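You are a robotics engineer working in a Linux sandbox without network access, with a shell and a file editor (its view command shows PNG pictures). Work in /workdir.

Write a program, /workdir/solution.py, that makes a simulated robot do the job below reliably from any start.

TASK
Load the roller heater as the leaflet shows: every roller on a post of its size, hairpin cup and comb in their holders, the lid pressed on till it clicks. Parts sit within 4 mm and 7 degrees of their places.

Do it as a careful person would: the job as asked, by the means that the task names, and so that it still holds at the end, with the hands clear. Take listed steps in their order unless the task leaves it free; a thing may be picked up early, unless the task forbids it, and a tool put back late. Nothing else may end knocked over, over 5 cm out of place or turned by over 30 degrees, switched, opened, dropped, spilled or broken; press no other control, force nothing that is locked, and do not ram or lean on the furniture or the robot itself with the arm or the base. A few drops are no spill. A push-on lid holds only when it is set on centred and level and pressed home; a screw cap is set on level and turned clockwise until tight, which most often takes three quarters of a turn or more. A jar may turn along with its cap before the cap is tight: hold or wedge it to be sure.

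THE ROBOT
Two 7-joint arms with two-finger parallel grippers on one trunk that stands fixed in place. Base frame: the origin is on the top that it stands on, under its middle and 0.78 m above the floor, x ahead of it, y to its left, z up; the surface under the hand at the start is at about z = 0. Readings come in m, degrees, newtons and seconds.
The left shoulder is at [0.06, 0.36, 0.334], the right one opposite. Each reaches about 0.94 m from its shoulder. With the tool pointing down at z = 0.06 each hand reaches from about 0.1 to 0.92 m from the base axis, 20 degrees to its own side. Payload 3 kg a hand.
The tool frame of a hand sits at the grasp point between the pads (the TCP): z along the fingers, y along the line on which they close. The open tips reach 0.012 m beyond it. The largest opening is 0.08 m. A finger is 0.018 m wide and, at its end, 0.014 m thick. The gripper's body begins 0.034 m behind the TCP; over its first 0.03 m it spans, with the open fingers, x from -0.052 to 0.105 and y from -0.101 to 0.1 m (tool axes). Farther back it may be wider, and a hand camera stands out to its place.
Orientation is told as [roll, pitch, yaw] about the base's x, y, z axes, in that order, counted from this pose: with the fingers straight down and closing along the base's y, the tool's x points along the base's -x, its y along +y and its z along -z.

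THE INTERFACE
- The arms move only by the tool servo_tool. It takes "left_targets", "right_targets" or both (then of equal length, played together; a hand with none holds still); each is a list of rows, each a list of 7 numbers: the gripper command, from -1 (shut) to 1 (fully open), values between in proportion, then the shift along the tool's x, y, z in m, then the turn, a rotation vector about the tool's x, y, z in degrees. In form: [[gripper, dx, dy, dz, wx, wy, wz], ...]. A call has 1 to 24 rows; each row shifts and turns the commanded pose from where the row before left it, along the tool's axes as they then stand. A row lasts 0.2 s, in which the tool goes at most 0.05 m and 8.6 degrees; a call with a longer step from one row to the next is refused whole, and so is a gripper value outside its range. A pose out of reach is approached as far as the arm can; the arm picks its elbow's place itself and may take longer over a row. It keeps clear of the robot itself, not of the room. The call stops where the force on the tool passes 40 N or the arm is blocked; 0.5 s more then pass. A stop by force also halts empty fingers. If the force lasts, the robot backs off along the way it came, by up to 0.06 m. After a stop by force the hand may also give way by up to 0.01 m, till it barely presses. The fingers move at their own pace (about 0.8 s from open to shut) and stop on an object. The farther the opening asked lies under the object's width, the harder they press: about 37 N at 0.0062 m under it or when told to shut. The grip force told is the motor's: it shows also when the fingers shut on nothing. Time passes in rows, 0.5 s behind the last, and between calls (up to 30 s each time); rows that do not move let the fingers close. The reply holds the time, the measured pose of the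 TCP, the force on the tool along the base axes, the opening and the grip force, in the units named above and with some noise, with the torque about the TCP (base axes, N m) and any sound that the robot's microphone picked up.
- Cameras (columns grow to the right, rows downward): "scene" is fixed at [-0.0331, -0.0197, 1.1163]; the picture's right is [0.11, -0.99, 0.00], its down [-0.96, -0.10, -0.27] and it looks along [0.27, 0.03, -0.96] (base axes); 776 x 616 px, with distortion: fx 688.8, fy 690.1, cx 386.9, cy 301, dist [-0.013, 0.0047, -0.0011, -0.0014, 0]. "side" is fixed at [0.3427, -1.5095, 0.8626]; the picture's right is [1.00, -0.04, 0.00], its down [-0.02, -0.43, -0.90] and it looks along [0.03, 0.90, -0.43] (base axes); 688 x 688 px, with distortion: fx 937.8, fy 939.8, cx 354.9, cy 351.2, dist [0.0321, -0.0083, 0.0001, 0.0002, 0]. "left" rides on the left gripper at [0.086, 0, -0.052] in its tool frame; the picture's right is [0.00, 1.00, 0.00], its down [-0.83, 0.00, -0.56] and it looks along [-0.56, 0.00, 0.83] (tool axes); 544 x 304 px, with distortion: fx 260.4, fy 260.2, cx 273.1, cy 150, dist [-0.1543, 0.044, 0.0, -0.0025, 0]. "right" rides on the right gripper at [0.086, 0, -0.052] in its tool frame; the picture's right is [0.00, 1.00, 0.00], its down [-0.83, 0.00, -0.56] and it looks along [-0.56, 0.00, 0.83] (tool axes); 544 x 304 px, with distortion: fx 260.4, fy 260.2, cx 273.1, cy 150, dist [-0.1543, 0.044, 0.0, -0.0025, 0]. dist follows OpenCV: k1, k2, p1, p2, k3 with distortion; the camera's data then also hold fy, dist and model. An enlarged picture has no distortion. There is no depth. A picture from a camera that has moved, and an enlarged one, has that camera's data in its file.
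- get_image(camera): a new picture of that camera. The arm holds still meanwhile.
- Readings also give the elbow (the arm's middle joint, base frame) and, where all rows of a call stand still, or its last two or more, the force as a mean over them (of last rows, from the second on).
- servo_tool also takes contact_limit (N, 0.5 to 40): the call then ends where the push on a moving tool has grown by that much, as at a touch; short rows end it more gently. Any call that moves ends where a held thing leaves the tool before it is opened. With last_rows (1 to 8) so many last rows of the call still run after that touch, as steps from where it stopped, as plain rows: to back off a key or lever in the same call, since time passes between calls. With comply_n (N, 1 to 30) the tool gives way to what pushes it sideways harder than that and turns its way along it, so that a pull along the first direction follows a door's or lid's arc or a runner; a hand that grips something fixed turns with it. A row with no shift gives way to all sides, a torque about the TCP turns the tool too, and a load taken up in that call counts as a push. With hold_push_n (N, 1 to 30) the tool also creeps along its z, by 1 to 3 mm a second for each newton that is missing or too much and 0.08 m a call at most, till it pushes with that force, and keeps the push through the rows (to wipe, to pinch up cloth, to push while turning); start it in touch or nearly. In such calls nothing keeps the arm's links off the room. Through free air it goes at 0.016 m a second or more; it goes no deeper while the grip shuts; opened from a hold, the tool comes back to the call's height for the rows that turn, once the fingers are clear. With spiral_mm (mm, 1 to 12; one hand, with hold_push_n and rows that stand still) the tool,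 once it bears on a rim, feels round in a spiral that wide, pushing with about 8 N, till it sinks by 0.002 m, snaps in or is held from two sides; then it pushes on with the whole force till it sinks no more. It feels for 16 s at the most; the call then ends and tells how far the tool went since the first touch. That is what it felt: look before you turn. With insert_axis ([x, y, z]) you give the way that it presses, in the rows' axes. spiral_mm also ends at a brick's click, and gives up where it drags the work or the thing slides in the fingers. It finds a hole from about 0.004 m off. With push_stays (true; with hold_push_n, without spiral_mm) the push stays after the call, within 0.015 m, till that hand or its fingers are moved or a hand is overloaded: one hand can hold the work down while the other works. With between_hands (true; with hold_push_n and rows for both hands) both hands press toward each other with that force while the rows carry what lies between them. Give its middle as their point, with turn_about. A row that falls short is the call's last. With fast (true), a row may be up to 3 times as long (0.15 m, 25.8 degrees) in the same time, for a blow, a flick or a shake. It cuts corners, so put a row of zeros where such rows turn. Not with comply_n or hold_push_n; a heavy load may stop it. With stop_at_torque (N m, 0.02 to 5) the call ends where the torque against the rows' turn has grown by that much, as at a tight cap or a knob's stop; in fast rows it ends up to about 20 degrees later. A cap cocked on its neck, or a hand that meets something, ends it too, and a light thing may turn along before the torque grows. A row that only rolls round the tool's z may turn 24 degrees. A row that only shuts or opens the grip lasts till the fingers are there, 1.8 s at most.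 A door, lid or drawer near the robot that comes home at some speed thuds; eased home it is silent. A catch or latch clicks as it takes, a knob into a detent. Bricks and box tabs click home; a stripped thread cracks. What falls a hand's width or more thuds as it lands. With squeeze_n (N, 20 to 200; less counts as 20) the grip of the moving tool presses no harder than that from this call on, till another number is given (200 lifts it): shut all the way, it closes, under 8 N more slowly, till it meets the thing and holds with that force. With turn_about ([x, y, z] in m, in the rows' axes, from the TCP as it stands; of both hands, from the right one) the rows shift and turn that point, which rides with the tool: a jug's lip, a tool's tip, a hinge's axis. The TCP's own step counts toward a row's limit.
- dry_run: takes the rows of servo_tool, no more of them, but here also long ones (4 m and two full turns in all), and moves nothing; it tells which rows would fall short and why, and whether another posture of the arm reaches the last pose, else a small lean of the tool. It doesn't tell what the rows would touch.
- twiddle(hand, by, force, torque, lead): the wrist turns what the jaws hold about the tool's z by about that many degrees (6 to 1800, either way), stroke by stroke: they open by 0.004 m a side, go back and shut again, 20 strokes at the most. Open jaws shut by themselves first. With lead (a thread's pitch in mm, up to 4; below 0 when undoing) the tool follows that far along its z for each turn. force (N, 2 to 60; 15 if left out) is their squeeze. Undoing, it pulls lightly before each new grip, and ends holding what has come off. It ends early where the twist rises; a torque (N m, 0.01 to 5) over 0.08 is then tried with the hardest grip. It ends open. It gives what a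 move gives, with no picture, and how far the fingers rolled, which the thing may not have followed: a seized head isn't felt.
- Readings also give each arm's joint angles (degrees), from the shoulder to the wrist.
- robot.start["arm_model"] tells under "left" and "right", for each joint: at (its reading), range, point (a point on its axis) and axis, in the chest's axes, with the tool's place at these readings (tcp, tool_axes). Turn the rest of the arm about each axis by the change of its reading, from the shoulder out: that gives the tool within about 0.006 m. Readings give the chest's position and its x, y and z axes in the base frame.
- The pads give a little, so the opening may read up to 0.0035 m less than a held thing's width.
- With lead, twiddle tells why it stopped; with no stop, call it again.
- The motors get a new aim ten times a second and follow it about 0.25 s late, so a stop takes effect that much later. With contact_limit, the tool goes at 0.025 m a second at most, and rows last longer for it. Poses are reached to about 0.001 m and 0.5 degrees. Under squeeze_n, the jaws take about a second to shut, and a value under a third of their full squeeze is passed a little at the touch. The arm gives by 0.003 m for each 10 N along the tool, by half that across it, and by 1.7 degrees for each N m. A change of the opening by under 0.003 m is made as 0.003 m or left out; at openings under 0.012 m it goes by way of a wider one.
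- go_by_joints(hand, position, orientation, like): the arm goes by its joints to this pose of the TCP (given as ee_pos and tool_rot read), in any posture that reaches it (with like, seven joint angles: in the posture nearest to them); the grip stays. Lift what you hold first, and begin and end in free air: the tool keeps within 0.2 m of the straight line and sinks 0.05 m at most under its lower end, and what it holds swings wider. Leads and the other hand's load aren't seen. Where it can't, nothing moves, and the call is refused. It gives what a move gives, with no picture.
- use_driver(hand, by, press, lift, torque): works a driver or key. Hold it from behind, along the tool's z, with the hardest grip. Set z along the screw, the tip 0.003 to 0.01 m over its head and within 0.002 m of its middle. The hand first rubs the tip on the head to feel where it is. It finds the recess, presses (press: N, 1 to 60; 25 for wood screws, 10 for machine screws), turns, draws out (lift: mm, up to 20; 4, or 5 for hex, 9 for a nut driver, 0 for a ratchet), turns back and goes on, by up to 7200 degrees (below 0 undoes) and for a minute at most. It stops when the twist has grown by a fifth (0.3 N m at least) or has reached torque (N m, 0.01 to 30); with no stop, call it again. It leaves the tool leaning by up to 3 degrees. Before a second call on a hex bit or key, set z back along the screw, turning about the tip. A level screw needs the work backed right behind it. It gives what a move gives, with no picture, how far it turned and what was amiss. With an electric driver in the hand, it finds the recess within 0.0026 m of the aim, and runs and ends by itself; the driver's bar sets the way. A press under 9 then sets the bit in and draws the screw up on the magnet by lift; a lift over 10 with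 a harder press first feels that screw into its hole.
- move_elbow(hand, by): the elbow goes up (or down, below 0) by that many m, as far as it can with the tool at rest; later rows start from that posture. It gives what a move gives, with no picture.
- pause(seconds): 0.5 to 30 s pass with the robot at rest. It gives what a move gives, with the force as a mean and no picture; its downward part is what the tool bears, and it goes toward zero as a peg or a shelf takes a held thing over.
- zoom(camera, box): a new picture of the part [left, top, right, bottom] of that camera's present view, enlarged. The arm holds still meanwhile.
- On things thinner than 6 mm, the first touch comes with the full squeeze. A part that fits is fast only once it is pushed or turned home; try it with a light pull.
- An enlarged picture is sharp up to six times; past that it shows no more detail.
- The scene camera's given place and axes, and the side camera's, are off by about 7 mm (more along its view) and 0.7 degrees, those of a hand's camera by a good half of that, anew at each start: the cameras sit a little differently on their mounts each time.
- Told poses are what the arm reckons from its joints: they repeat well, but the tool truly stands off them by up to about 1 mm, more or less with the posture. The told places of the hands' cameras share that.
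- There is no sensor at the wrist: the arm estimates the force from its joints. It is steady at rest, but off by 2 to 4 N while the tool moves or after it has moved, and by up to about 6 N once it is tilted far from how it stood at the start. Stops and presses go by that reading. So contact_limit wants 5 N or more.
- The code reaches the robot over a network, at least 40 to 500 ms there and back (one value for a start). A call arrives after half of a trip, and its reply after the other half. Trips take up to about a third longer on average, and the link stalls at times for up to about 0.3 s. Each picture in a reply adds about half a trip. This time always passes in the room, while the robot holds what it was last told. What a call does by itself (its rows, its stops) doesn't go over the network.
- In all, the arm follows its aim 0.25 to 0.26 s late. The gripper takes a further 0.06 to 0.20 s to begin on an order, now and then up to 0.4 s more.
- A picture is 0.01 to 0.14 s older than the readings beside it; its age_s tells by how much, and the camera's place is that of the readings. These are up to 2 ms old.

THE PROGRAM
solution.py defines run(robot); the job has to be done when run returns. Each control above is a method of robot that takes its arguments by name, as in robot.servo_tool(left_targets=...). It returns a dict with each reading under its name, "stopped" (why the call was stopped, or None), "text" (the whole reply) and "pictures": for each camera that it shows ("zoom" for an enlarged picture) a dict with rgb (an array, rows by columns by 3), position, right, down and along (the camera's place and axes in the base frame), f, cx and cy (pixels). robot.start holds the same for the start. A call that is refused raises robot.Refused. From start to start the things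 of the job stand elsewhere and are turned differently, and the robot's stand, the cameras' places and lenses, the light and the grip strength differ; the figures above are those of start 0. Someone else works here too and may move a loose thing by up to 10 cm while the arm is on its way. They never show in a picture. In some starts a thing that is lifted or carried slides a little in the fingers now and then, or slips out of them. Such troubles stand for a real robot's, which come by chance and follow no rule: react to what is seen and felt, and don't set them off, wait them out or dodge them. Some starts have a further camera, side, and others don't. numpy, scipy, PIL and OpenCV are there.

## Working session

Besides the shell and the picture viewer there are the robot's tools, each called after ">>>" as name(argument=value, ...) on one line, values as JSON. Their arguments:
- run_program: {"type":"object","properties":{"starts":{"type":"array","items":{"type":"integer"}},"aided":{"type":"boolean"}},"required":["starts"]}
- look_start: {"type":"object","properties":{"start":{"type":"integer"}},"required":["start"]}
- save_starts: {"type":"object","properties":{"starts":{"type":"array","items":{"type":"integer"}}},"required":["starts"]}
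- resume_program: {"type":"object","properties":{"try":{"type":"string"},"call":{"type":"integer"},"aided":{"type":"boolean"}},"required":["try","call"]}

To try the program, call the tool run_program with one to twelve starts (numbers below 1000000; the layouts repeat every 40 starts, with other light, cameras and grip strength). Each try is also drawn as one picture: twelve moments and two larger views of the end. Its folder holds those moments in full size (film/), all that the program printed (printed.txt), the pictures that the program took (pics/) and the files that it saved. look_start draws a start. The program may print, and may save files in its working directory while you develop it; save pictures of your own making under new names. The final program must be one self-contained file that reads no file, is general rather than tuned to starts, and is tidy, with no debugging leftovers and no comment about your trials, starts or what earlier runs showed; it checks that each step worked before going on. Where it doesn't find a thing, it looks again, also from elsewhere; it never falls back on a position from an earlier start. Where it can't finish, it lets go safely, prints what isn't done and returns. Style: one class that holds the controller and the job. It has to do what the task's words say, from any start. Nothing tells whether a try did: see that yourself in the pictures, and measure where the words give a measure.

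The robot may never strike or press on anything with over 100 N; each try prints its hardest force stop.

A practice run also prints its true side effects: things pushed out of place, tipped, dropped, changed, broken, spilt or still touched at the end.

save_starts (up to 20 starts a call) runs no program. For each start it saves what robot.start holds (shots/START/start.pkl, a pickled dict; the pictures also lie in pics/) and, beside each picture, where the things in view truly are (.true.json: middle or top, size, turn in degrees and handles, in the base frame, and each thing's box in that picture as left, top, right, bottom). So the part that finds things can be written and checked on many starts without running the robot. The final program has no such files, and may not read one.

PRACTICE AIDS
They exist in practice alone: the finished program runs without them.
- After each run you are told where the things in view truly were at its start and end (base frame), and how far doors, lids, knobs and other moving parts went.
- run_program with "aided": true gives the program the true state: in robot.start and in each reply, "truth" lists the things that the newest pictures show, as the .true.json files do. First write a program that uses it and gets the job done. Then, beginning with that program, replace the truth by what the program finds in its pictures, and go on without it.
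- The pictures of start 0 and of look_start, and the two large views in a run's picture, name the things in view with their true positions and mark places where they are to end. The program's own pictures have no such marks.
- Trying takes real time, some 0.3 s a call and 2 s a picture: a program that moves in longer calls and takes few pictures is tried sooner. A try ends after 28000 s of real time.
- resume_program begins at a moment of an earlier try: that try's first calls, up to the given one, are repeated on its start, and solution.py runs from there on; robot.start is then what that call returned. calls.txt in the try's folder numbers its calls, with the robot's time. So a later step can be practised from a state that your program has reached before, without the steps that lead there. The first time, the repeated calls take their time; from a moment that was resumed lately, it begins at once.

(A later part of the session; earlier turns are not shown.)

View /workdir/tmp/m0.png

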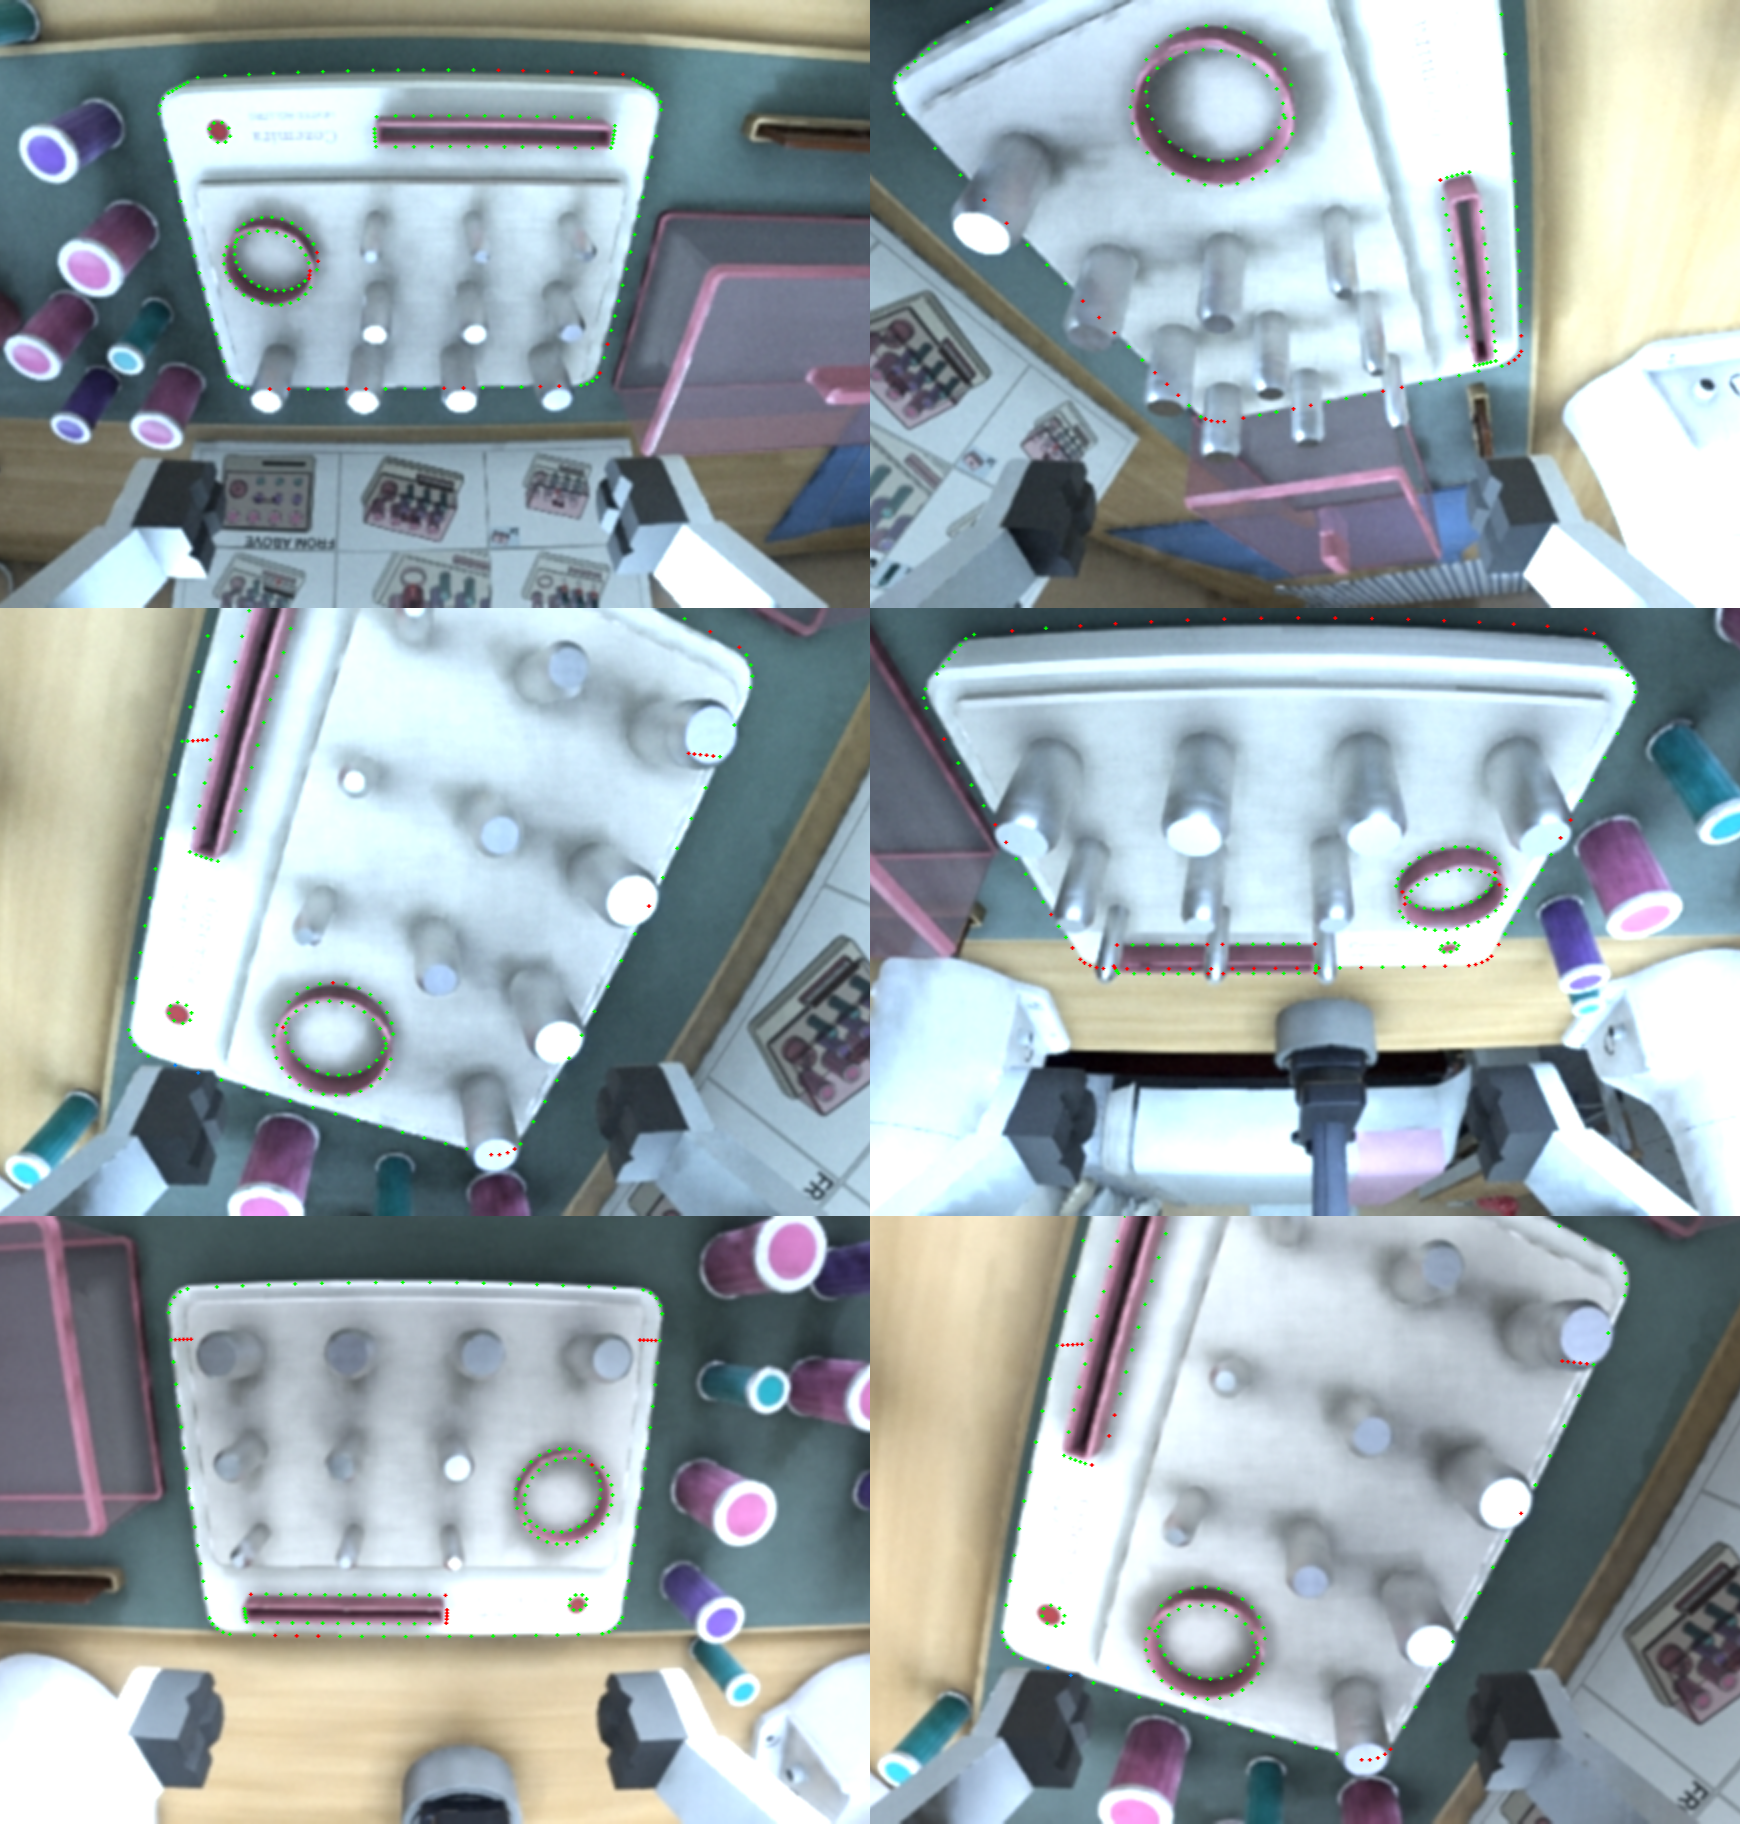

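```bash
cd /workdir && wc -l src/*.py tmp/*.py && cat src/a_head.py
```

```text
   376 src/a_head.py
   151 src/b_vision.py
   257 src/c_motion.py
   162 src/d_plan.py
    71 src/e_sight.py
   171 src/f_job.py
    44 tmp/base.py
    21 tmp/cam.py
    14 tmp/dev.py
    22 tmp/e1.py
    29 tmp/e2.py
    32 tmp/e3.py
     8 tmp/e4.py
    27 tmp/g1.py
    25 tmp/k1.py
    27 tmp/k2.py
    47 tmp/k3.py
    78 tmp/kin.py
    17 tmp/mont.py
     8 tmp/show.py
    15 tmp/t1.py
    13 tmp/t2.py
    48 tmp/t3.py
    32 tmp/t4.py
    19 tmp/v.py
     7 tmp/v1.py
    84 tmp/x1.py
    45 tmp/x2.py
    32 tmp/x3.py
    59 tmp/x4.py
    58 tmp/xdev.py
  1999 total
"""Load the roller heater: rollers on their posts, cup and comb in their holders, lid pressed on."""
from itertools import product
from types import SimpleNamespace

import cv2
import numpy as np
from numpy.linalg import inv, norm
from scipy.ndimage import gaussian_filter1d
from scipy.sparse.csgraph import dijkstra
from scipy.spatial.distance import cdist
from scipy.spatial.transform import Rotation

HANDS = ("right", "left")
OTHER = {"right": "left", "left": "right"}
X, Y, Z = np.eye(3)
DOWN = np.diag([-1.0, 1.0, -1.0, 1.0])
PARKS = np.radians([[heading, -25, 0, 115, 0, 90, -35] for heading in (-35, -80, -125, 0)])
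PARK = PARKS[0]
READY = np.radians([20, -15, 0, 140, 0, 50, -10])
LENS, GAZE = np.array([0.086, 0, -0.052]), np.array([-0.5, 0, 0.866])
NATURAL = np.radians([[-60, -50, -55, 0, -90, -180, -180], [110, 70, 55, 180, 90, 180, 180]])
EFFORT = np.array([0.3, 0.3, 0.7, 0.1, 0.9, 0.2, 0.3])
MAST = np.array([(0, 0, 0.03, 0.055), (0.055, 0, 0.1, 0.03), (0, 0, 0.1, 0.035)]
                + [(0.03 - 0.3 * z, 0, z, 0.03) for z in np.arange(0.14, 0.7, 0.04)])

# Sizes in m. A thing's frame sits in the middle of its body, with z toward its top.
HALF = {
    "large": np.array([0.020, 0.020, 0.031]),
    "medium": np.array([0.016, 0.016, 0.031]),
    "small": np.array([0.0125, 0.0125, 0.031]),
    "cup": np.array([0.0225, 0.0225, 0.023]),
    "comb": np.array([0.0025, 0.060, 0.020]),
    "lid": np.array([0.083, 0.131, 0.0425]),
}
ROLLERS = ("large", "medium", "small")
FLAT = ("comb", "lid")
SQUEEZE = {"cup": 25}
RELEASE = {"cup": (0, 0.005), "comb": (0, 0.003, 0.006), "lid": (0,)}
ENTRY = {"cup": 0.012, "comb": 0.014, "lid": 0.075}
HANDLE = np.array([0.007, 0.030, 0.010])
CARRY_HEIGHT = 0.128
PASSING_COST, DETOUR_COST, EASY = 3, 6, 7.5
MAT, MAT_TOP = np.array([0.161, 0.440]), 0.009

# The heater's frame sits in the middle of its foot, with x toward the large posts.
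BASE = np.array([0.110, 0.140, 0.034])
DECK_AT, DECK = np.array([0.022, 0.0]), np.array([0.0785, 0.1265, 0.041])
POST_TOP, RING_TOP, SLOT_TOP = 0.085, 0.053, 0.048
POST_RADIUS = {"large": 0.012, "medium": 0.009, "small": 0.0063}
SEATS = {
    "large": [(0.072, y, 0.041) for y in (0.093, 0.031, -0.031, -0.093)],
    "medium": [(0.018, y, 0.041) for y in (0.093, 0.036, -0.021)],
    "small": [(-0.033, y, 0.041) for y in (0.093, 0.036, -0.021)],
    "cup": [(-0.008, -0.086, 0.041)],
    "comb": [(-0.085, 0.045, 0.034)],
    "lid": [(0.022, 0.0, 0.034)],
}


class Setback(Exception):
    """A step did not go as planned; the job looks again and starts that step anew."""


# ---------------------------------------------------------------- geometry

def turn(axis, angle):
    """Rotation matrices about a unit axis, for one angle or an array of them."""
    k = np.cross(np.eye(3), axis)
    angle = np.asarray(angle, float)[..., None, None]
    return np.eye(3) + np.sin(angle) * k + (1 - np.cos(angle)) * (k @ k)


def apply(rot, vec):
    return (rot @ vec[..., None])[..., 0]


def back(rot):
    return rot.swapaxes(-1, -2)


def dot(a, b):
    return (a * b).sum(-1)


def unit(vec):
    return vec / (norm(vec, axis=-1, keepdims=True) + 1e-12)


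def pose(place, rot=np.eye(3)):
    out = np.eye(4)
    out[:3, :3], out[:3, 3] = rot, place
    return out


def spun(degrees, axis=Z):
    return pose(np.zeros(3), turn(axis, np.radians(degrees)))


def moved(frame, shift):
    return pose(shift) @ frame


def place_points(frame, points):
    return np.asarray(points) @ back(frame[..., :3, :3]) + frame[..., None, :3, 3]


def rotvec(rot):
    return Rotation.from_matrix(rot).as_rotvec()


def apart(a, b):
    """Distance in m and angle in degrees between two frames."""
    return norm(a[:3, 3] - b[:3, 3]), np.degrees(norm(rotvec(a[:3, :3].T @ b[:3, :3])))


def between(a, b, part):
    rot = a[:3, :3] @ Rotation.from_rotvec(part * rotvec(a[:3, :3].T @ b[:3, :3])).as_matrix()
    return pose(a[:3, 3] + part * (b[:3, 3] - a[:3, 3]), rot)


def along_axis(place, axis):
    """A frame with z along the axis and y level."""
    side = unit(np.cross(Z, axis)) if abs(axis[2]) < 0.999 else Y
    side = unit(side - axis * (side @ axis))
    return pose(place, np.column_stack([np.cross(side, axis), side, axis]))


def gap(centres, radii, solids):
    """Least distance from each set of spheres to the solids (frame, half sizes, whether round)."""
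    least = np.full(centres.shape[:-2], 1.0)
    for frame, half, is_round in solids:
        d = np.abs((centres - frame[:3, 3]) @ frame[:3, :3])
        if is_round:
            d[..., 0], d[..., 1] = np.hypot(d[..., 0], d[..., 1]), -1.0
        d -= half
        out = np.maximum(d, 0)
        least = np.minimum(least, (np.sqrt(dot(out, out)) + np.minimum(d.max(-1), 0) - radii).min(-1))
    return least


def tightness(room):
    """The cost of passing things so closely."""
    return 250 * np.maximum(0, 0.012 - room) + 700 * np.maximum(0, 0.005 - room)


def sphere_gap(centres, radii, others, other_radii):
    d = cdist(centres.reshape(-1, 3), others) - other_radii
    return (d.min(1).reshape(centres.shape[:-1]) - radii).min(-1)


def hand_spheres(opening):
    """The gripper with its camera and fingers as spheres (x, y, z, radius) in the tool's frame."""
    body = [(x, y, -0.045, 0.010) for x in (-0.01, 0.01) for y in np.linspace(-0.091, 0.091, 14)]
    body += [(0, y, -0.076, 0.028) for y in np.linspace(-0.074, 0.074, 8)]
    body += [(-0.041, y, z, 0.012) for y in (-0.008, 0.008) for z in (-0.057, -0.073)]
    body += [(0.087, 0, -0.053, 0.019), (0.065, 0, -0.07, 0.01), (0.045, 0, -0.082, 0.01), (0, -0.062, -0.122, 0.026)]
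    finger = ((0.007, 0.006), (0.008, -0.002), (0.012, -0.010), (0.018, -0.019), (0.021, -0.028))
    body += [(x, side * (opening / 2 + y), z, 0.0065) for x in (-0.004, 0.004) for side in (-1, 1) for y, z in finger]
    return np.array(body)


def thing_spheres(kind):
    half = HALF[kind]
    radius = min(half.min(), 0.02)
    steps = [np.linspace(radius - h, h - radius, int(np.ceil((h - radius) / max(radius, 0.005))) + 1) for h in half]
    return np.array([(*at, radius) for at in product(*steps)])


def thing_solids(kind, frame):
    solids = [(frame, HALF[kind], kind not in FLAT)]
    if kind == "lid":
        solids.append((frame @ pose(Z * (HALF[kind][2] + HANDLE[2])), HANDLE, False))
    return solids


def settled(kind, grip):
    """A thing's frame in the tool's once the jaws have squared and centred it."""
    flat = kind in FLAT
    axis = grip[:3, 0] if flat else grip[:3, 2]
    wanted = np.sign(axis[1]) * Y if flat or abs(axis[1]) > 0.7 else unit(axis * [1, 0, 1])
    return pose(grip[:3, 3] * [1, 0, 1], Rotation.align_vectors([wanted], [axis])[0].as_matrix() @ grip[:3, :3])


def block(frame, at, half_x, half_y, top, is_round=False):
    """A solid that rises from the frame's plane."""
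    return frame @ pose([at[0], at[1], top / 2]), np.array([half_x, half_y, top / 2]), is_round


def heater_solids(frame):
    solids = [block(frame, (0, 0), *BASE), block(frame, DECK_AT, *DECK),
              block(frame, SEATS["cup"][0], 0.028, 0.028, RING_TOP, True),
              block(frame, SEATS["comb"][0], 0.007, 0.064, SLOT_TOP)]
    return solids + [block(frame, seat, radius, radius, POST_TOP, True)
                     for kind, radius in POST_RADIUS.items() for seat in SEATS[kind]]


# ---------------------------------------------------------------- grasps, as tool poses in a thing's frame

def span(kind, grasp):
    """The width of a thing between the fingers."""
    if kind == "lid":
        return 2 * HANDLE[0]
    return 2 * HALF[kind][2 if abs(grasp[2, 1]) > 0.7 else 0]


def top_grasps(kind):
    """Grasps at a thing's top, each with its cost."""
    top, leans = HALF[kind][2], range(-60, 61, 12)
    if kind == "lid":
        return [(pose((top + 0.0145) * Z) @ spun(spin) @ DOWN, 0) for spin in (90, 270)]
    if kind == "comb":
        return [(pose(-top * Z) @ spun(roll, Y) @ pose([0, offset, 2 * top - 0.003]) @ spun(spin) @ DOWN @ spun(lean, Y),
                 30 * abs(offset) + abs(roll) / 5 + abs(lean) / 20)
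                for offset, roll, spin, lean in product(np.linspace(-0.052, 0.052, 7), (0, 8, -8), (90, 270), leans)]
    return [(pose((top - 0.011) * Z) @ spun(spin) @ DOWN @ spun(lean, Y), abs(lean) / 15)
            for spin, lean in product(range(0, 360, 15), leans)]


def from_above(kind, frame):
    """The tool straight over the middle of a lying roller, closing across it."""
    up = unit(frame[2, :3] * [1, 1, 0])
    return pose(max(0.001, 0.0165 - HALF[kind][0]) * up, np.column_stack([Z, np.cross(-up, Z), -up]))


def grasps_on(kind, frame):
    """Grasps from above on a thing as it stands or lies."""
    if frame[2, 2] > 0.7:
        return top_grasps(kind)
    if frame[2, 2] < -0.7:
        return [(spun(180, X) @ grasp, cost) for grasp, cost in top_grasps(kind)]
    return [(pose(offset * Z) @ spun(roll) @ from_above(kind, frame) @ spun(lean, Y) @ spun(flip),
             abs(lean) / 40 + abs(roll) / 12)
            for offset, roll, flip, lean in product((-0.019, -0.012, 0, 0.019), (0, 12, -12), (0, 180), range(-45, 46, 9))]


def lengthwise_grasps(kind, frame):
    """Grasps across the end faces of a lying roller, good only for setting it down elsewhere."""
    if abs(frame[2, 2]) > 0.7:
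        return []
    return [(from_above(kind, frame) @ spun(spin) @ spun(lean, Y), DETOUR_COST + 2 + abs(lean) / 40)
            for spin, lean in product((90, 270), range(-45, 46, 9))]


def viewpoint(target, distance, spin, lean):
    """A tool pose from which the hand's camera looks at the target."""
    return pose(target) @ spun(spin) @ DOWN @ spun(lean, Y) @ pose(-LENS - distance * GAZE)


def takeovers(kind, grasp):
    """Top grasps for a second hand that stay clear of the first one's grasp, each with its cost."""
    if kind in ("cup", "lid") or abs(grasp[2, 1]) > 0.7:
        return []
    top, first, second = HALF[kind][2], hand_spheres(span(kind, grasp)), hand_spheres(2 * HALF[kind][0] + 0.016)
    places = [pose([0, y, top - 0.003]) for y in (0, 0.02, -0.02)] if kind == "comb" else [pose((top - 0.009) * Z)]
    spins = (90, 270) if kind == "comb" else range(0, 360, 30)
    tops, leans = zip(*[(place @ spun(spin) @ DOWN @ spun(lean, Y), lean)
                        for place, spin, lean in product(places, spins, (0, 12, -12))])
    room = sphere_gap(place_points(np.array(tops), second[:, :3]), second[:, 3],
                      place_points(grasp, first[:, :3]), first[:, 3])
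    return [(top, 300 * max(0, 0.016 - free) + abs(lean) / 10) for top, lean, free in zip(tops, leans, room) if free > 0.005]


# ---------------------------------------------------------------- the arms

def make_arm(start, hand):
    """Joint axes of an arm in the base frame, and spheres that cover its links."""
    model, chest, origin = start["arm_model"][hand], np.array(start["chest axes"]), np.array(start["chest position"])
    arm = SimpleNamespace(q0=np.radians(model["at"]), limits=np.radians(model["range"]),
                          points=np.array(model["point"]) @ chest + origin, axes=unit(np.array(model["axis"]) @ chest))
    arm.tool = pose(np.array(model["tcp"]) @ chest + origin,
                    Rotation.from_matrix((np.array(model["tool_axes"]) @ chest).T).as_matrix())
    shoulder, _, upper, elbow, wrist, _, flange = arm.points
    a2, a4, a6, ahead = arm.axes[1], arm.axes[3], arm.axes[5], arm.tool[:3, 2]
    fore = arm.axes[4] * np.sign(arm.axes[4] @ (wrist - elbow))
    flange = flange + ahead * (ahead @ (wrist - flange))
    foot = shoulder * [1, 1, 0]
    rods = [(0, foot + 0.04 * Z - 0.085 * X, foot + 0.04 * Z - 0.01 * X, 0.085), (0, foot + 0.1 * Z, shoulder, 0.06),
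            (1, shoulder - 0.07 * a2, shoulder + 0.07 * a2, 0.06), (2, shoulder, upper, 0.06),
            (3, elbow - 0.06 * a4, elbow + 0.06 * a4, 0.06), (4, wrist - 0.384 * fore, wrist - 0.22 * fore, 0.06),
            (5, wrist - 0.22 * fore - 0.03 * a6, wrist - 0.08 * fore - 0.085 * a6, 0.04),
            (5, wrist - 0.08 * a6, wrist, 0.05), (6, wrist, flange, 0.048),
            (6, flange - 0.04 * ahead, flange + 0.08 * ahead, 0.045)]
    balls = [(link, a + t * (b - a), radius) for link, a, b, radius in rods
             for t in np.linspace(0, 1, int(np.ceil(norm(b - a) / 0.045)) + 1)]
    arm.link, arm.centres, arm.radii = (np.array(column) for column in zip(*balls))
    return arm


def link_frames(arm, q):
    frames = [np.broadcast_to(np.eye(4), q.shape[:-1] + (4, 4))]
    for i in range(7):
        step = frames[0].copy()
        step[..., :3, :3] = turn(arm.axes[i], q[..., i] - arm.q0[i])
        step[..., :3, 3] = arm.points[i] - step[..., :3, :3] @ arm.points[i]
        frames.append(frames[-1] @ step)
    return np.stack(frames, -3)


def tool_pose(arm, q):
    return link_frames(arm, q)[..., 7, :, :] @ arm.tool


def follow(arm, q, goal):
    """The postures passed when the tool goes straight to the goal with the least joint motion."""
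    begin = tool_pose(arm, q)
    distance, angle = apart(begin, goal)
    path = [q]
    for part in np.linspace(0, 1, int(max(distance / 0.02, angle / 6)) + 2)[1:]:
        aim = between(begin, goal, part)
        for _ in range(3):
            frames = link_frames(arm, q)
            now = frames[7] @ arm.tool
            axes = apply(frames[:7, :3, :3], arm.axes)
            levers = now[:3, 3] - apply(frames[:7, :3, :3], arm.points) - frames[:7, :3, 3]
            jacobian = np.hstack([np.cross(axes, levers), axes]).T
            error = np.r_[aim[:3, 3] - now[:3, 3], rotvec(aim[:3, :3] @ now[:3, :3].T)]
            q = q + jacobian.T @ np.linalg.solve(jacobian @ jacobian.T + 1e-5 * np.eye(6), error)
        if limit_room(arm, q) < 0.03 or np.abs(q - path[-1]).max() > 0.2:
            return None
        path.append(q)


def limit_room(arm, q):
    return np.minimum(q - arm.limits[:, 0], arm.limits[:, 1] - q).min(-1)


def effort(arm, q):
    """How awkward postures are."""
    return np.abs(q - READY) @ EFFORT + 4 * np.maximum(0, 0.25 - limit_room(arm, q))


def swing(axis, a, b):
    """The angle about the axis that takes a toward b."""
    a, b = (v - axis * dot(v, axis)[..., None] for v in (a, b))
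    return np.arctan2(dot(axis, np.cross(a, b)), dot(a, b))


def two_swings(outer, inner, a, b, sign):
    """The angles about two crossing axes that take a to b; not a number where there are none."""
    k, normal = outer @ inner, np.cross(outer, inner)
    alpha = (k * dot(inner, a) - dot(outer, b)) / (k * k - 1)
    beta = (k * dot(outer, b) - dot(inner, a)) / (k * k - 1)
    rest = (dot(a, a) - alpha ** 2 - beta ** 2 - 2 * alpha * beta * k) / (normal @ normal)
    gamma = sign * np.sqrt(np.where(rest >= 0, rest, np.nan))
    middle = alpha[..., None] * outer + beta[..., None] * inner + gamma[..., None] * normal
    return swing(outer, middle, b), swing(inner, a, middle)


def postures(arm, goal):
    """The natural postures that put the tool at the goal, sampled along the last joint."""
    shoulder, _, _, elbow, wrist, _, flange = arm.points
    d7 = np.linspace(arm.limits[6, 0] + 0.12, arm.limits[6, 1] - 0.12, 64) - arm.q0[6]
    rot, undo = goal[:3, :3] @ arm.tool[:3, :3].T, turn(arm.axes[6], -d7)
    wrist_rot = rot @ undo
    reach = shoulder - goal[:3, 3] - (undo @ (wrist - flange) + flange - arm.tool[:3, 3]) @ rot.T
    fore, upper = wrist - elbow, shoulder - elbow
    cosine = (fore @ fore + upper @ upper - dot(reach, reach)) / (2 * norm(fore) * norm(upper))
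    bend = swing(arm.axes[3], fore, upper)
    d4 = bend - np.sign(bend) * np.arccos(np.where(np.abs(cosine) <= 1, cosine, np.nan))
    elbow_rot = turn(arm.axes[3], d4)
    found = []
    for wrist_sign, shoulder_sign in product((1, -1), repeat=2):
        d5, d6 = two_swings(arm.axes[4], arm.axes[5], apply(back(wrist_rot), reach), back(elbow_rot) @ upper - fore,
                            wrist_sign)
        whole = wrist_rot @ back(elbow_rot @ turn(arm.axes[4], d5) @ turn(arm.axes[5], d6))
        d1, d2 = two_swings(arm.axes[0], arm.axes[1], np.tile(arm.axes[2], (len(d7), 1)), whole @ arm.axes[2],
                            shoulder_sign)
        rest = back(turn(arm.axes[0], d1) @ turn(arm.axes[1], d2)) @ whole
        found.append(np.column_stack([d1, d2, swing(arm.axes[2], arm.axes[1], rest @ arm.axes[1]), d4, d5, d6, d7]))
    middle = arm.limits.mean(1)
    q = (np.vstack(found) + arm.q0 - middle + np.pi) % (2 * np.pi) - np.pi + middle
    q = q[np.isfinite(q).all(1)]
    return q[(limit_room(arm, q) > 0.05) & ((q > NATURAL[0]) & (q < NATURAL[1])).all(1)]
```

```bash
cd /workdir && cat src/b_vision.py src/e_sight.py
```

```text
# ---------------------------------------------------------------- what things look like

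# Each colour has a mix of red, green and blue in which it stands out, a range of hues and a least saturation.
COLOURS = {
    "pink": ((0.5, -1, 0.5), (15, 50), 0.3),
    "purple": ((0.3, -1, 0.7), (50, 95), 0.35),
    "teal": ((-1, 0.6, 0.4), (155, 200), 0.55),
    "rose": ((0.75, -1, 0.25), (0, 50), 0.2),
    "red": ((1, -0.7, -0.3), (-25, 20), 0.5),
    "brown": ((1, -0.7, -0.3), (-55, -5), 0.3),
    "white": ((0.15, 0.15, 0.15), (-90, 270), 0.0),
}
MOUNT_SPREAD = np.repeat([[0.004, 0.008], [0.008, 0.013]], 3, axis=1)
SOLID, BAND, FACE = (0, 0, 0), (0.2, 2, 2), (2, 2, 0.2)


def prism(colour, at, half, corner, low, high, limits=SOLID, hole=False, footless=False):
    """An upright piece with rounded corners.

    Its side, bottom and top show the colour when they face the eye by more than their limits."""
    half = np.broadcast_to(half, 2)
    count = 4 * int(np.clip(corner / 0.003, 1, 7))
    angles = (np.arange(count) + 0.5) * 2 * np.pi / count
    normals = np.column_stack([np.cos(angles), np.sin(angles)])
    rim = np.sign(normals) * (half - corner) + corner * normals
    for normal in np.array([[1, 0], [0, 1], [-1, 0], [0, -1]]):
        length = np.abs(normal[::-1]) @ half - corner
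        steps = np.linspace(-length, length, int(np.ceil(np.sqrt(length / 0.0005))) + 2)[1:-1]
        rim = np.vstack([rim, normal * half + steps[:, None] * normal[::-1]])
        normals = np.vstack([normals, np.tile(normal, (len(steps), 1))])
    rim, normals = (np.pad(flat, ((0, 0), (0, 1))) for flat in (rim + at[:2], -normals if hole else normals))
    return SimpleNamespace(colour=colour, middle=np.array([*at[:2], high]), rim=rim, normals=normals, low=low, high=high,
                           limits=limits, footless=footless, tall=high - low > 0.015 and not hole)


def roller_look(colour, disc, barrel):
    return [prism(colour, (0, 0), disc, disc, 0.031, 0.031, FACE), prism(colour, (0, 0), barrel, barrel, -0.027, 0.027, BAND)]


LOOKS = {
    "large": roller_look("pink", 0.014, 0.019),
    "medium": roller_look("purple", 0.011, 0.015),
    "small": roller_look("teal", 0.0085, 0.0115),
    "cup": [prism("rose", (0, 0), 0.0225, 0.0225, -0.023, 0.023)],
    "comb": [prism("brown", (0, 0), (0.0025, 0.06), 0.001, -0.005, 0.02, footless=True)],
    "lid": [prism("rose", (0, 0), HANDLE[:2], 0.005, 0.0425, 0.0625),
            prism("rose", (0, 0), HALF["lid"][:2], 0.008, -0.0425, 0.0425)],
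    "heater": [prism("red", (-0.085, -0.107), 0.006, 0.006, BASE[2], BASE[2], FACE),
               prism("white", (0, 0), BASE[:2], 0.015, 0, BASE[2]),
               prism("rose", SEATS["comb"][0], (0.0065, 0.064), 0.001, BASE[2], SLOT_TOP),
               prism("rose", SEATS["cup"][0], 0.0275, 0.0275, DECK[2], RING_TOP),
               prism("rose", SEATS["cup"][0], 0.0245, 0.0245, DECK[2], RING_TOP, hole=True)],
}


def contour(kind, frames, eye):
    """Where the colours of a thing end as seen from the eye: points, outward directions, which of them show, pieces."""
    eye = apply(back(frames[..., :3, :3]), eye - frames[..., :3, 3])[..., None, :]
    edges = []
    for index, piece in enumerate(LOOKS[kind]):
        for height, cap, limit in ((piece.low, -Z, piece.limits[1]), (piece.high, Z, piece.limits[2]))[piece.footless:]:
            points = piece.rim + height * Z
            sight = unit(eye - points)
            side = dot(sight, piece.normals) > piece.limits[0]
            edges.append((points, np.cross(Z, piece.normals), np.where(side[..., None], cap, piece.normals),
                          side != (sight @ cap > limit), index))
        if piece.tall:
            ray, inward = (piece.rim - eye) * [1, 1, 0], piece.middle - eye
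            bearing = np.cross(inward, ray)[..., 2] / (dot(inward, ray) + 1e-12)
            ends = np.repeat(np.stack([bearing.argmin(-1), bearing.argmax(-1)], -1), 5, -1)
            points = piece.rim[ends] + np.tile(np.linspace(piece.low, piece.high, 7)[1:-1], 2)[:, None] * Z
            edges.append((points, Z, piece.rim[ends] - piece.middle * [1, 1, 0], np.abs(unit(eye - points)[..., 2]) < 0.96, index))
    points, tangents, outward = (np.concatenate([np.broadcast_to(edge[k], edge[3].shape + (3,)) for edge in edges], -2)
                                 for k in range(3))
    across = unit(np.cross(tangents, eye - points))
    across *= np.sign(dot(across, outward))[..., None]
    return (place_points(frames, points), across @ back(frames[..., :3, :3]), np.concatenate([e[3] for e in edges], -1),
            np.concatenate([np.full(edge[3].shape[-1], edge[4]) for edge in edges]))


def mixes(kind):
    return np.array([COLOURS[piece.colour][0] for piece in LOOKS[kind]])


def has_colour(rgb, colour):
    _, (first, last), least = COLOURS[colour]
    red, green, blue = np.moveaxis(np.log(rgb + 6), -1, 0)
    hue = np.degrees(np.arctan2(blue - green, red - green))
    return ((hue - first) % 360 <= last - first) & (np.hypot(red - green, blue - green) >= least)


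def pixels(view, points):
    """Where points lie in a picture."""
    local = (points - view.frame[:3, 3]) @ view.frame[:3, :3]
    x, y = (local[..., k] / np.maximum(local[..., 2], 1e-3) for k in (0, 1))
    k1, k2, p1, p2, k3 = view.dist
    r2 = np.minimum(x * x + y * y, 3)
    gain = 1 + r2 * (k1 + r2 * (k2 + r2 * k3))
    x, y = np.clip(x, -3, 3), np.clip(y, -3, 3)
    bent = [x * gain + 2 * p1 * x * y + p2 * (r2 + 2 * x * x), y * gain + p1 * (r2 + 2 * y * y) + 2 * p2 * x * y]
    return np.stack(bent, -1) * view.focus + view.centre


def colours_at(view, points):
    """The picture's colours at points, and whether these lie inside it."""
    spots = pixels(view, points).astype(np.float32)
    rgb = cv2.remap(view.rgb, spots.reshape(len(spots), -1, 2), None, cv2.INTER_LINEAR, borderMode=cv2.BORDER_REPLICATE)
    inside = ((spots > 1) & (spots < np.array(view.rgb.shape[1::-1]) - 2)).all(-1)
    return rgb.reshape(points.shape) / view.white, inside


def hidden(eye, points, balls):
    """Which points lie behind one of the spheres."""
    rays, centres = points - eye, balls[:, :3] - eye
    depth = unit(rays) @ centres.T
    return ((dot(centres, centres) - depth ** 2 < balls[:, 3] ** 2) & (depth > balls[:, 3] + 0.01)
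            & (depth < norm(rays, axis=1)[:, None])).any(1)


def edge_marks(view, kind, frames, offset):
    """For each contour point of a thing at these frames: how well the picture bears it out, and the colour within."""
    points, across, shown, pieces = contour(kind, frames, view.frame[:3, 3])
    (inner, inside), (outer, _) = (colours_at(view, points + sign * offset * across) for sign in (-1, 1))
    contrast = dot(inner - outer, mixes(kind)[pieces]) / ((inner + outer).mean(-1) / 2 + 15)
    return SimpleNamespace(points=points, shown=shown, inside=inside, pieces=pieces, inner=inner,
                           marks=np.clip(contrast / 0.08 - 0.5, 0, 1))


def edge_matches(view, kind, frame, reach, balls):
    """Contour points of a thing, each with the plane through the eye in which the picture shows that edge."""
    eye, step = view.frame[:3, 3], 0.00035
    points, across, shown, pieces = contour(kind, frame, eye)
    offsets = step * np.arange(-int(reach / step) - 6, int(reach / step) + 7)
    rgb, inside = colours_at(view, points[:, None] + offsets[:, None] * across[:, None])
    blur = max(2.0, 0.7 * norm(frame[:3, 3] - eye) / view.focus[0] / step)
    drop = -2.5 * blur * gaussian_filter1d(dot(rgb, mixes(kind)[pieces][:, None]), blur, order=1, mode="nearest")
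    contrast = drop / (gaussian_filter1d(rgb.mean(-1), 2 * blur, mode="nearest") + 15)
    peaks = (drop > np.roll(drop, 1, 1)) & (drop >= np.roll(drop, -1, 1)) & (np.abs(offsets) <= reach) & inside
    merit = peaks * (contrast > 0.06) * np.minimum(contrast, 0.3) * (1 - 0.6 * np.abs(offsets) / reach)
    good = np.flatnonzero(shown & (merit.max(1) > 0) & ~hidden(eye, points, balls))
    k = merit[good].argmax(1)
    before, at, after = (drop[good, k + i] for i in (-1, 0, 1))
    found = offsets[k] + step * (after - before) / (2 * (2 * at - before - after))
    ray = unit(points[good] + found[:, None] * across[good] - eye)
    return points[good], unit(across[good] - ray * dot(ray, across[good])[:, None]), pieces[good]


def nudge(change):
    return pose(change[:3], Rotation.from_rotvec(change[3:]).as_matrix())


    # ------------------------------------------------------------ pictures and fitting

    def as_view(self, camera, picture):
        balls = [np.column_stack(self.body(hand, self.joints(hand), self.width(hand))[:2]) for hand in HANDS]
        told = pose(picture["position"], Rotation.from_matrix(
            np.column_stack([picture[axis] for axis in ("right", "down", "along")])).as_matrix())
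        return SimpleNamespace(camera=camera, told=told, frame=told @ self.mounts[camera], white=self.whites[camera],
                               rgb=cv2.GaussianBlur(np.asarray(picture["rgb"], np.float32), (0, 0), 0.7),
                               focus=np.array([picture["f"], picture.get("fy", picture["f"])]),
                               centre=np.array([picture["cx"], picture["cy"]]), dist=picture.get("dist", np.zeros(5)),
                               robot=np.vstack(balls))

    def look(self, camera):
        return self.as_view(camera, self.call("get_image", camera=camera)["pictures"][camera])

    def screens(self, view, thing):
        """Spheres over all that may hide the thing in a view."""
        balls = [view.robot]
        for other in self.things:
            holder = next((hand for hand in HANDS if self.load[hand] and self.load[hand].thing is other), None)
            frame = self.tool(holder) @ self.load[holder].grip if holder else other.frame
            if other is not thing:
                balls.append(thing_spheres(other.kind))
                balls[-1][:, :3] = place_points(frame, balls[-1][:, :3])
        return np.vstack(balls)

    def judge(self, thing, frame, views):
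        """How well the views bear out the thing at this frame, and how much of it the best of them shows."""
        marks, colours, seen = [], [], 0
        for view in views:
            edge = edge_marks(view, thing.kind, frame, 0.0014)
            used = edge.shown & edge.inside & ~hidden(view.frame[:3, 3], edge.points, self.screens(view, thing))
            marks.append(edge.marks[used])
            colours.append(edge.inner[used & ((edge.pieces == 0) | (thing.kind in ROLLERS))])
            seen = max(seen, used.sum() / max(edge.shown.sum(), 1))
        marks, colours = np.concatenate(marks), np.concatenate(colours)
        tinted = not len(colours) or has_colour(np.median(colours, 0), LOOKS[thing.kind][0].colour)
        return marks.mean() * (1 if tinted or thing.kind == "heater" else 0.3) if len(marks) else 0, seen

    def fit(self, thing, frame, views, spread, reach, axes=np.eye(3), cameras=()):
        """Moves the frame until the thing's contour lies on the edges in the views.

        The spread tells how far it may shift along and turn about the axes. The mounts of the given cameras are fitted too."""
        spread = np.concatenate([spread, *(MOUNT_SPREAD[int(camera == "scene")] for camera in cameras)])
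        total, screens = np.zeros(len(spread)), [self.screens(view, thing) for view in views]
        for width in np.geomspace(reach, 0.0015, 5):
            rows, misses, noises = [], [], []
            for view, balls in zip(views, screens):
                points, normals, _ = edge_matches(view, thing.kind, frame, width, balls)
                rays, rot = points - view.frame[:3, 3], view.frame[:3, :3]
                blocks = [normals @ axes, np.cross(points - frame[:3, 3], normals) @ axes]
                for camera in cameras:
                    blocks += [-part @ rot * (camera == view.camera) for part in (normals, np.cross(rays, normals))]
                rows.append(np.hstack(blocks) * spread)
                misses.append(dot(normals, rays))
                noises.append(0.0005 + norm(rays, axis=1) / view.focus[0])
            rows, misses, noises = (np.concatenate(part) for part in (rows, misses, noises))
            change = np.zeros(len(spread))
            for scale in np.geomspace(width, width / 4, 6):
                weights = 1 / (1 + ((misses + rows @ change) / scale) ** 2) ** 2 / noises ** 2
                change = -np.linalg.solve(rows.T * weights @ rows + np.eye(len(spread)), rows.T * weights @ misses + total)
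            total += change
            change *= spread
            around = pose(frame[:3, 3], axes)
            frame = around @ nudge(change[:6]) @ inv(around) @ frame
            for i, camera in enumerate(cameras, 1):
                self.mounts[camera] = self.mounts[camera] @ nudge(change[6 * i:6 * i + 6])
            for view in views:
                view.frame = view.told @ self.mounts[view.camera]
        return frame
```

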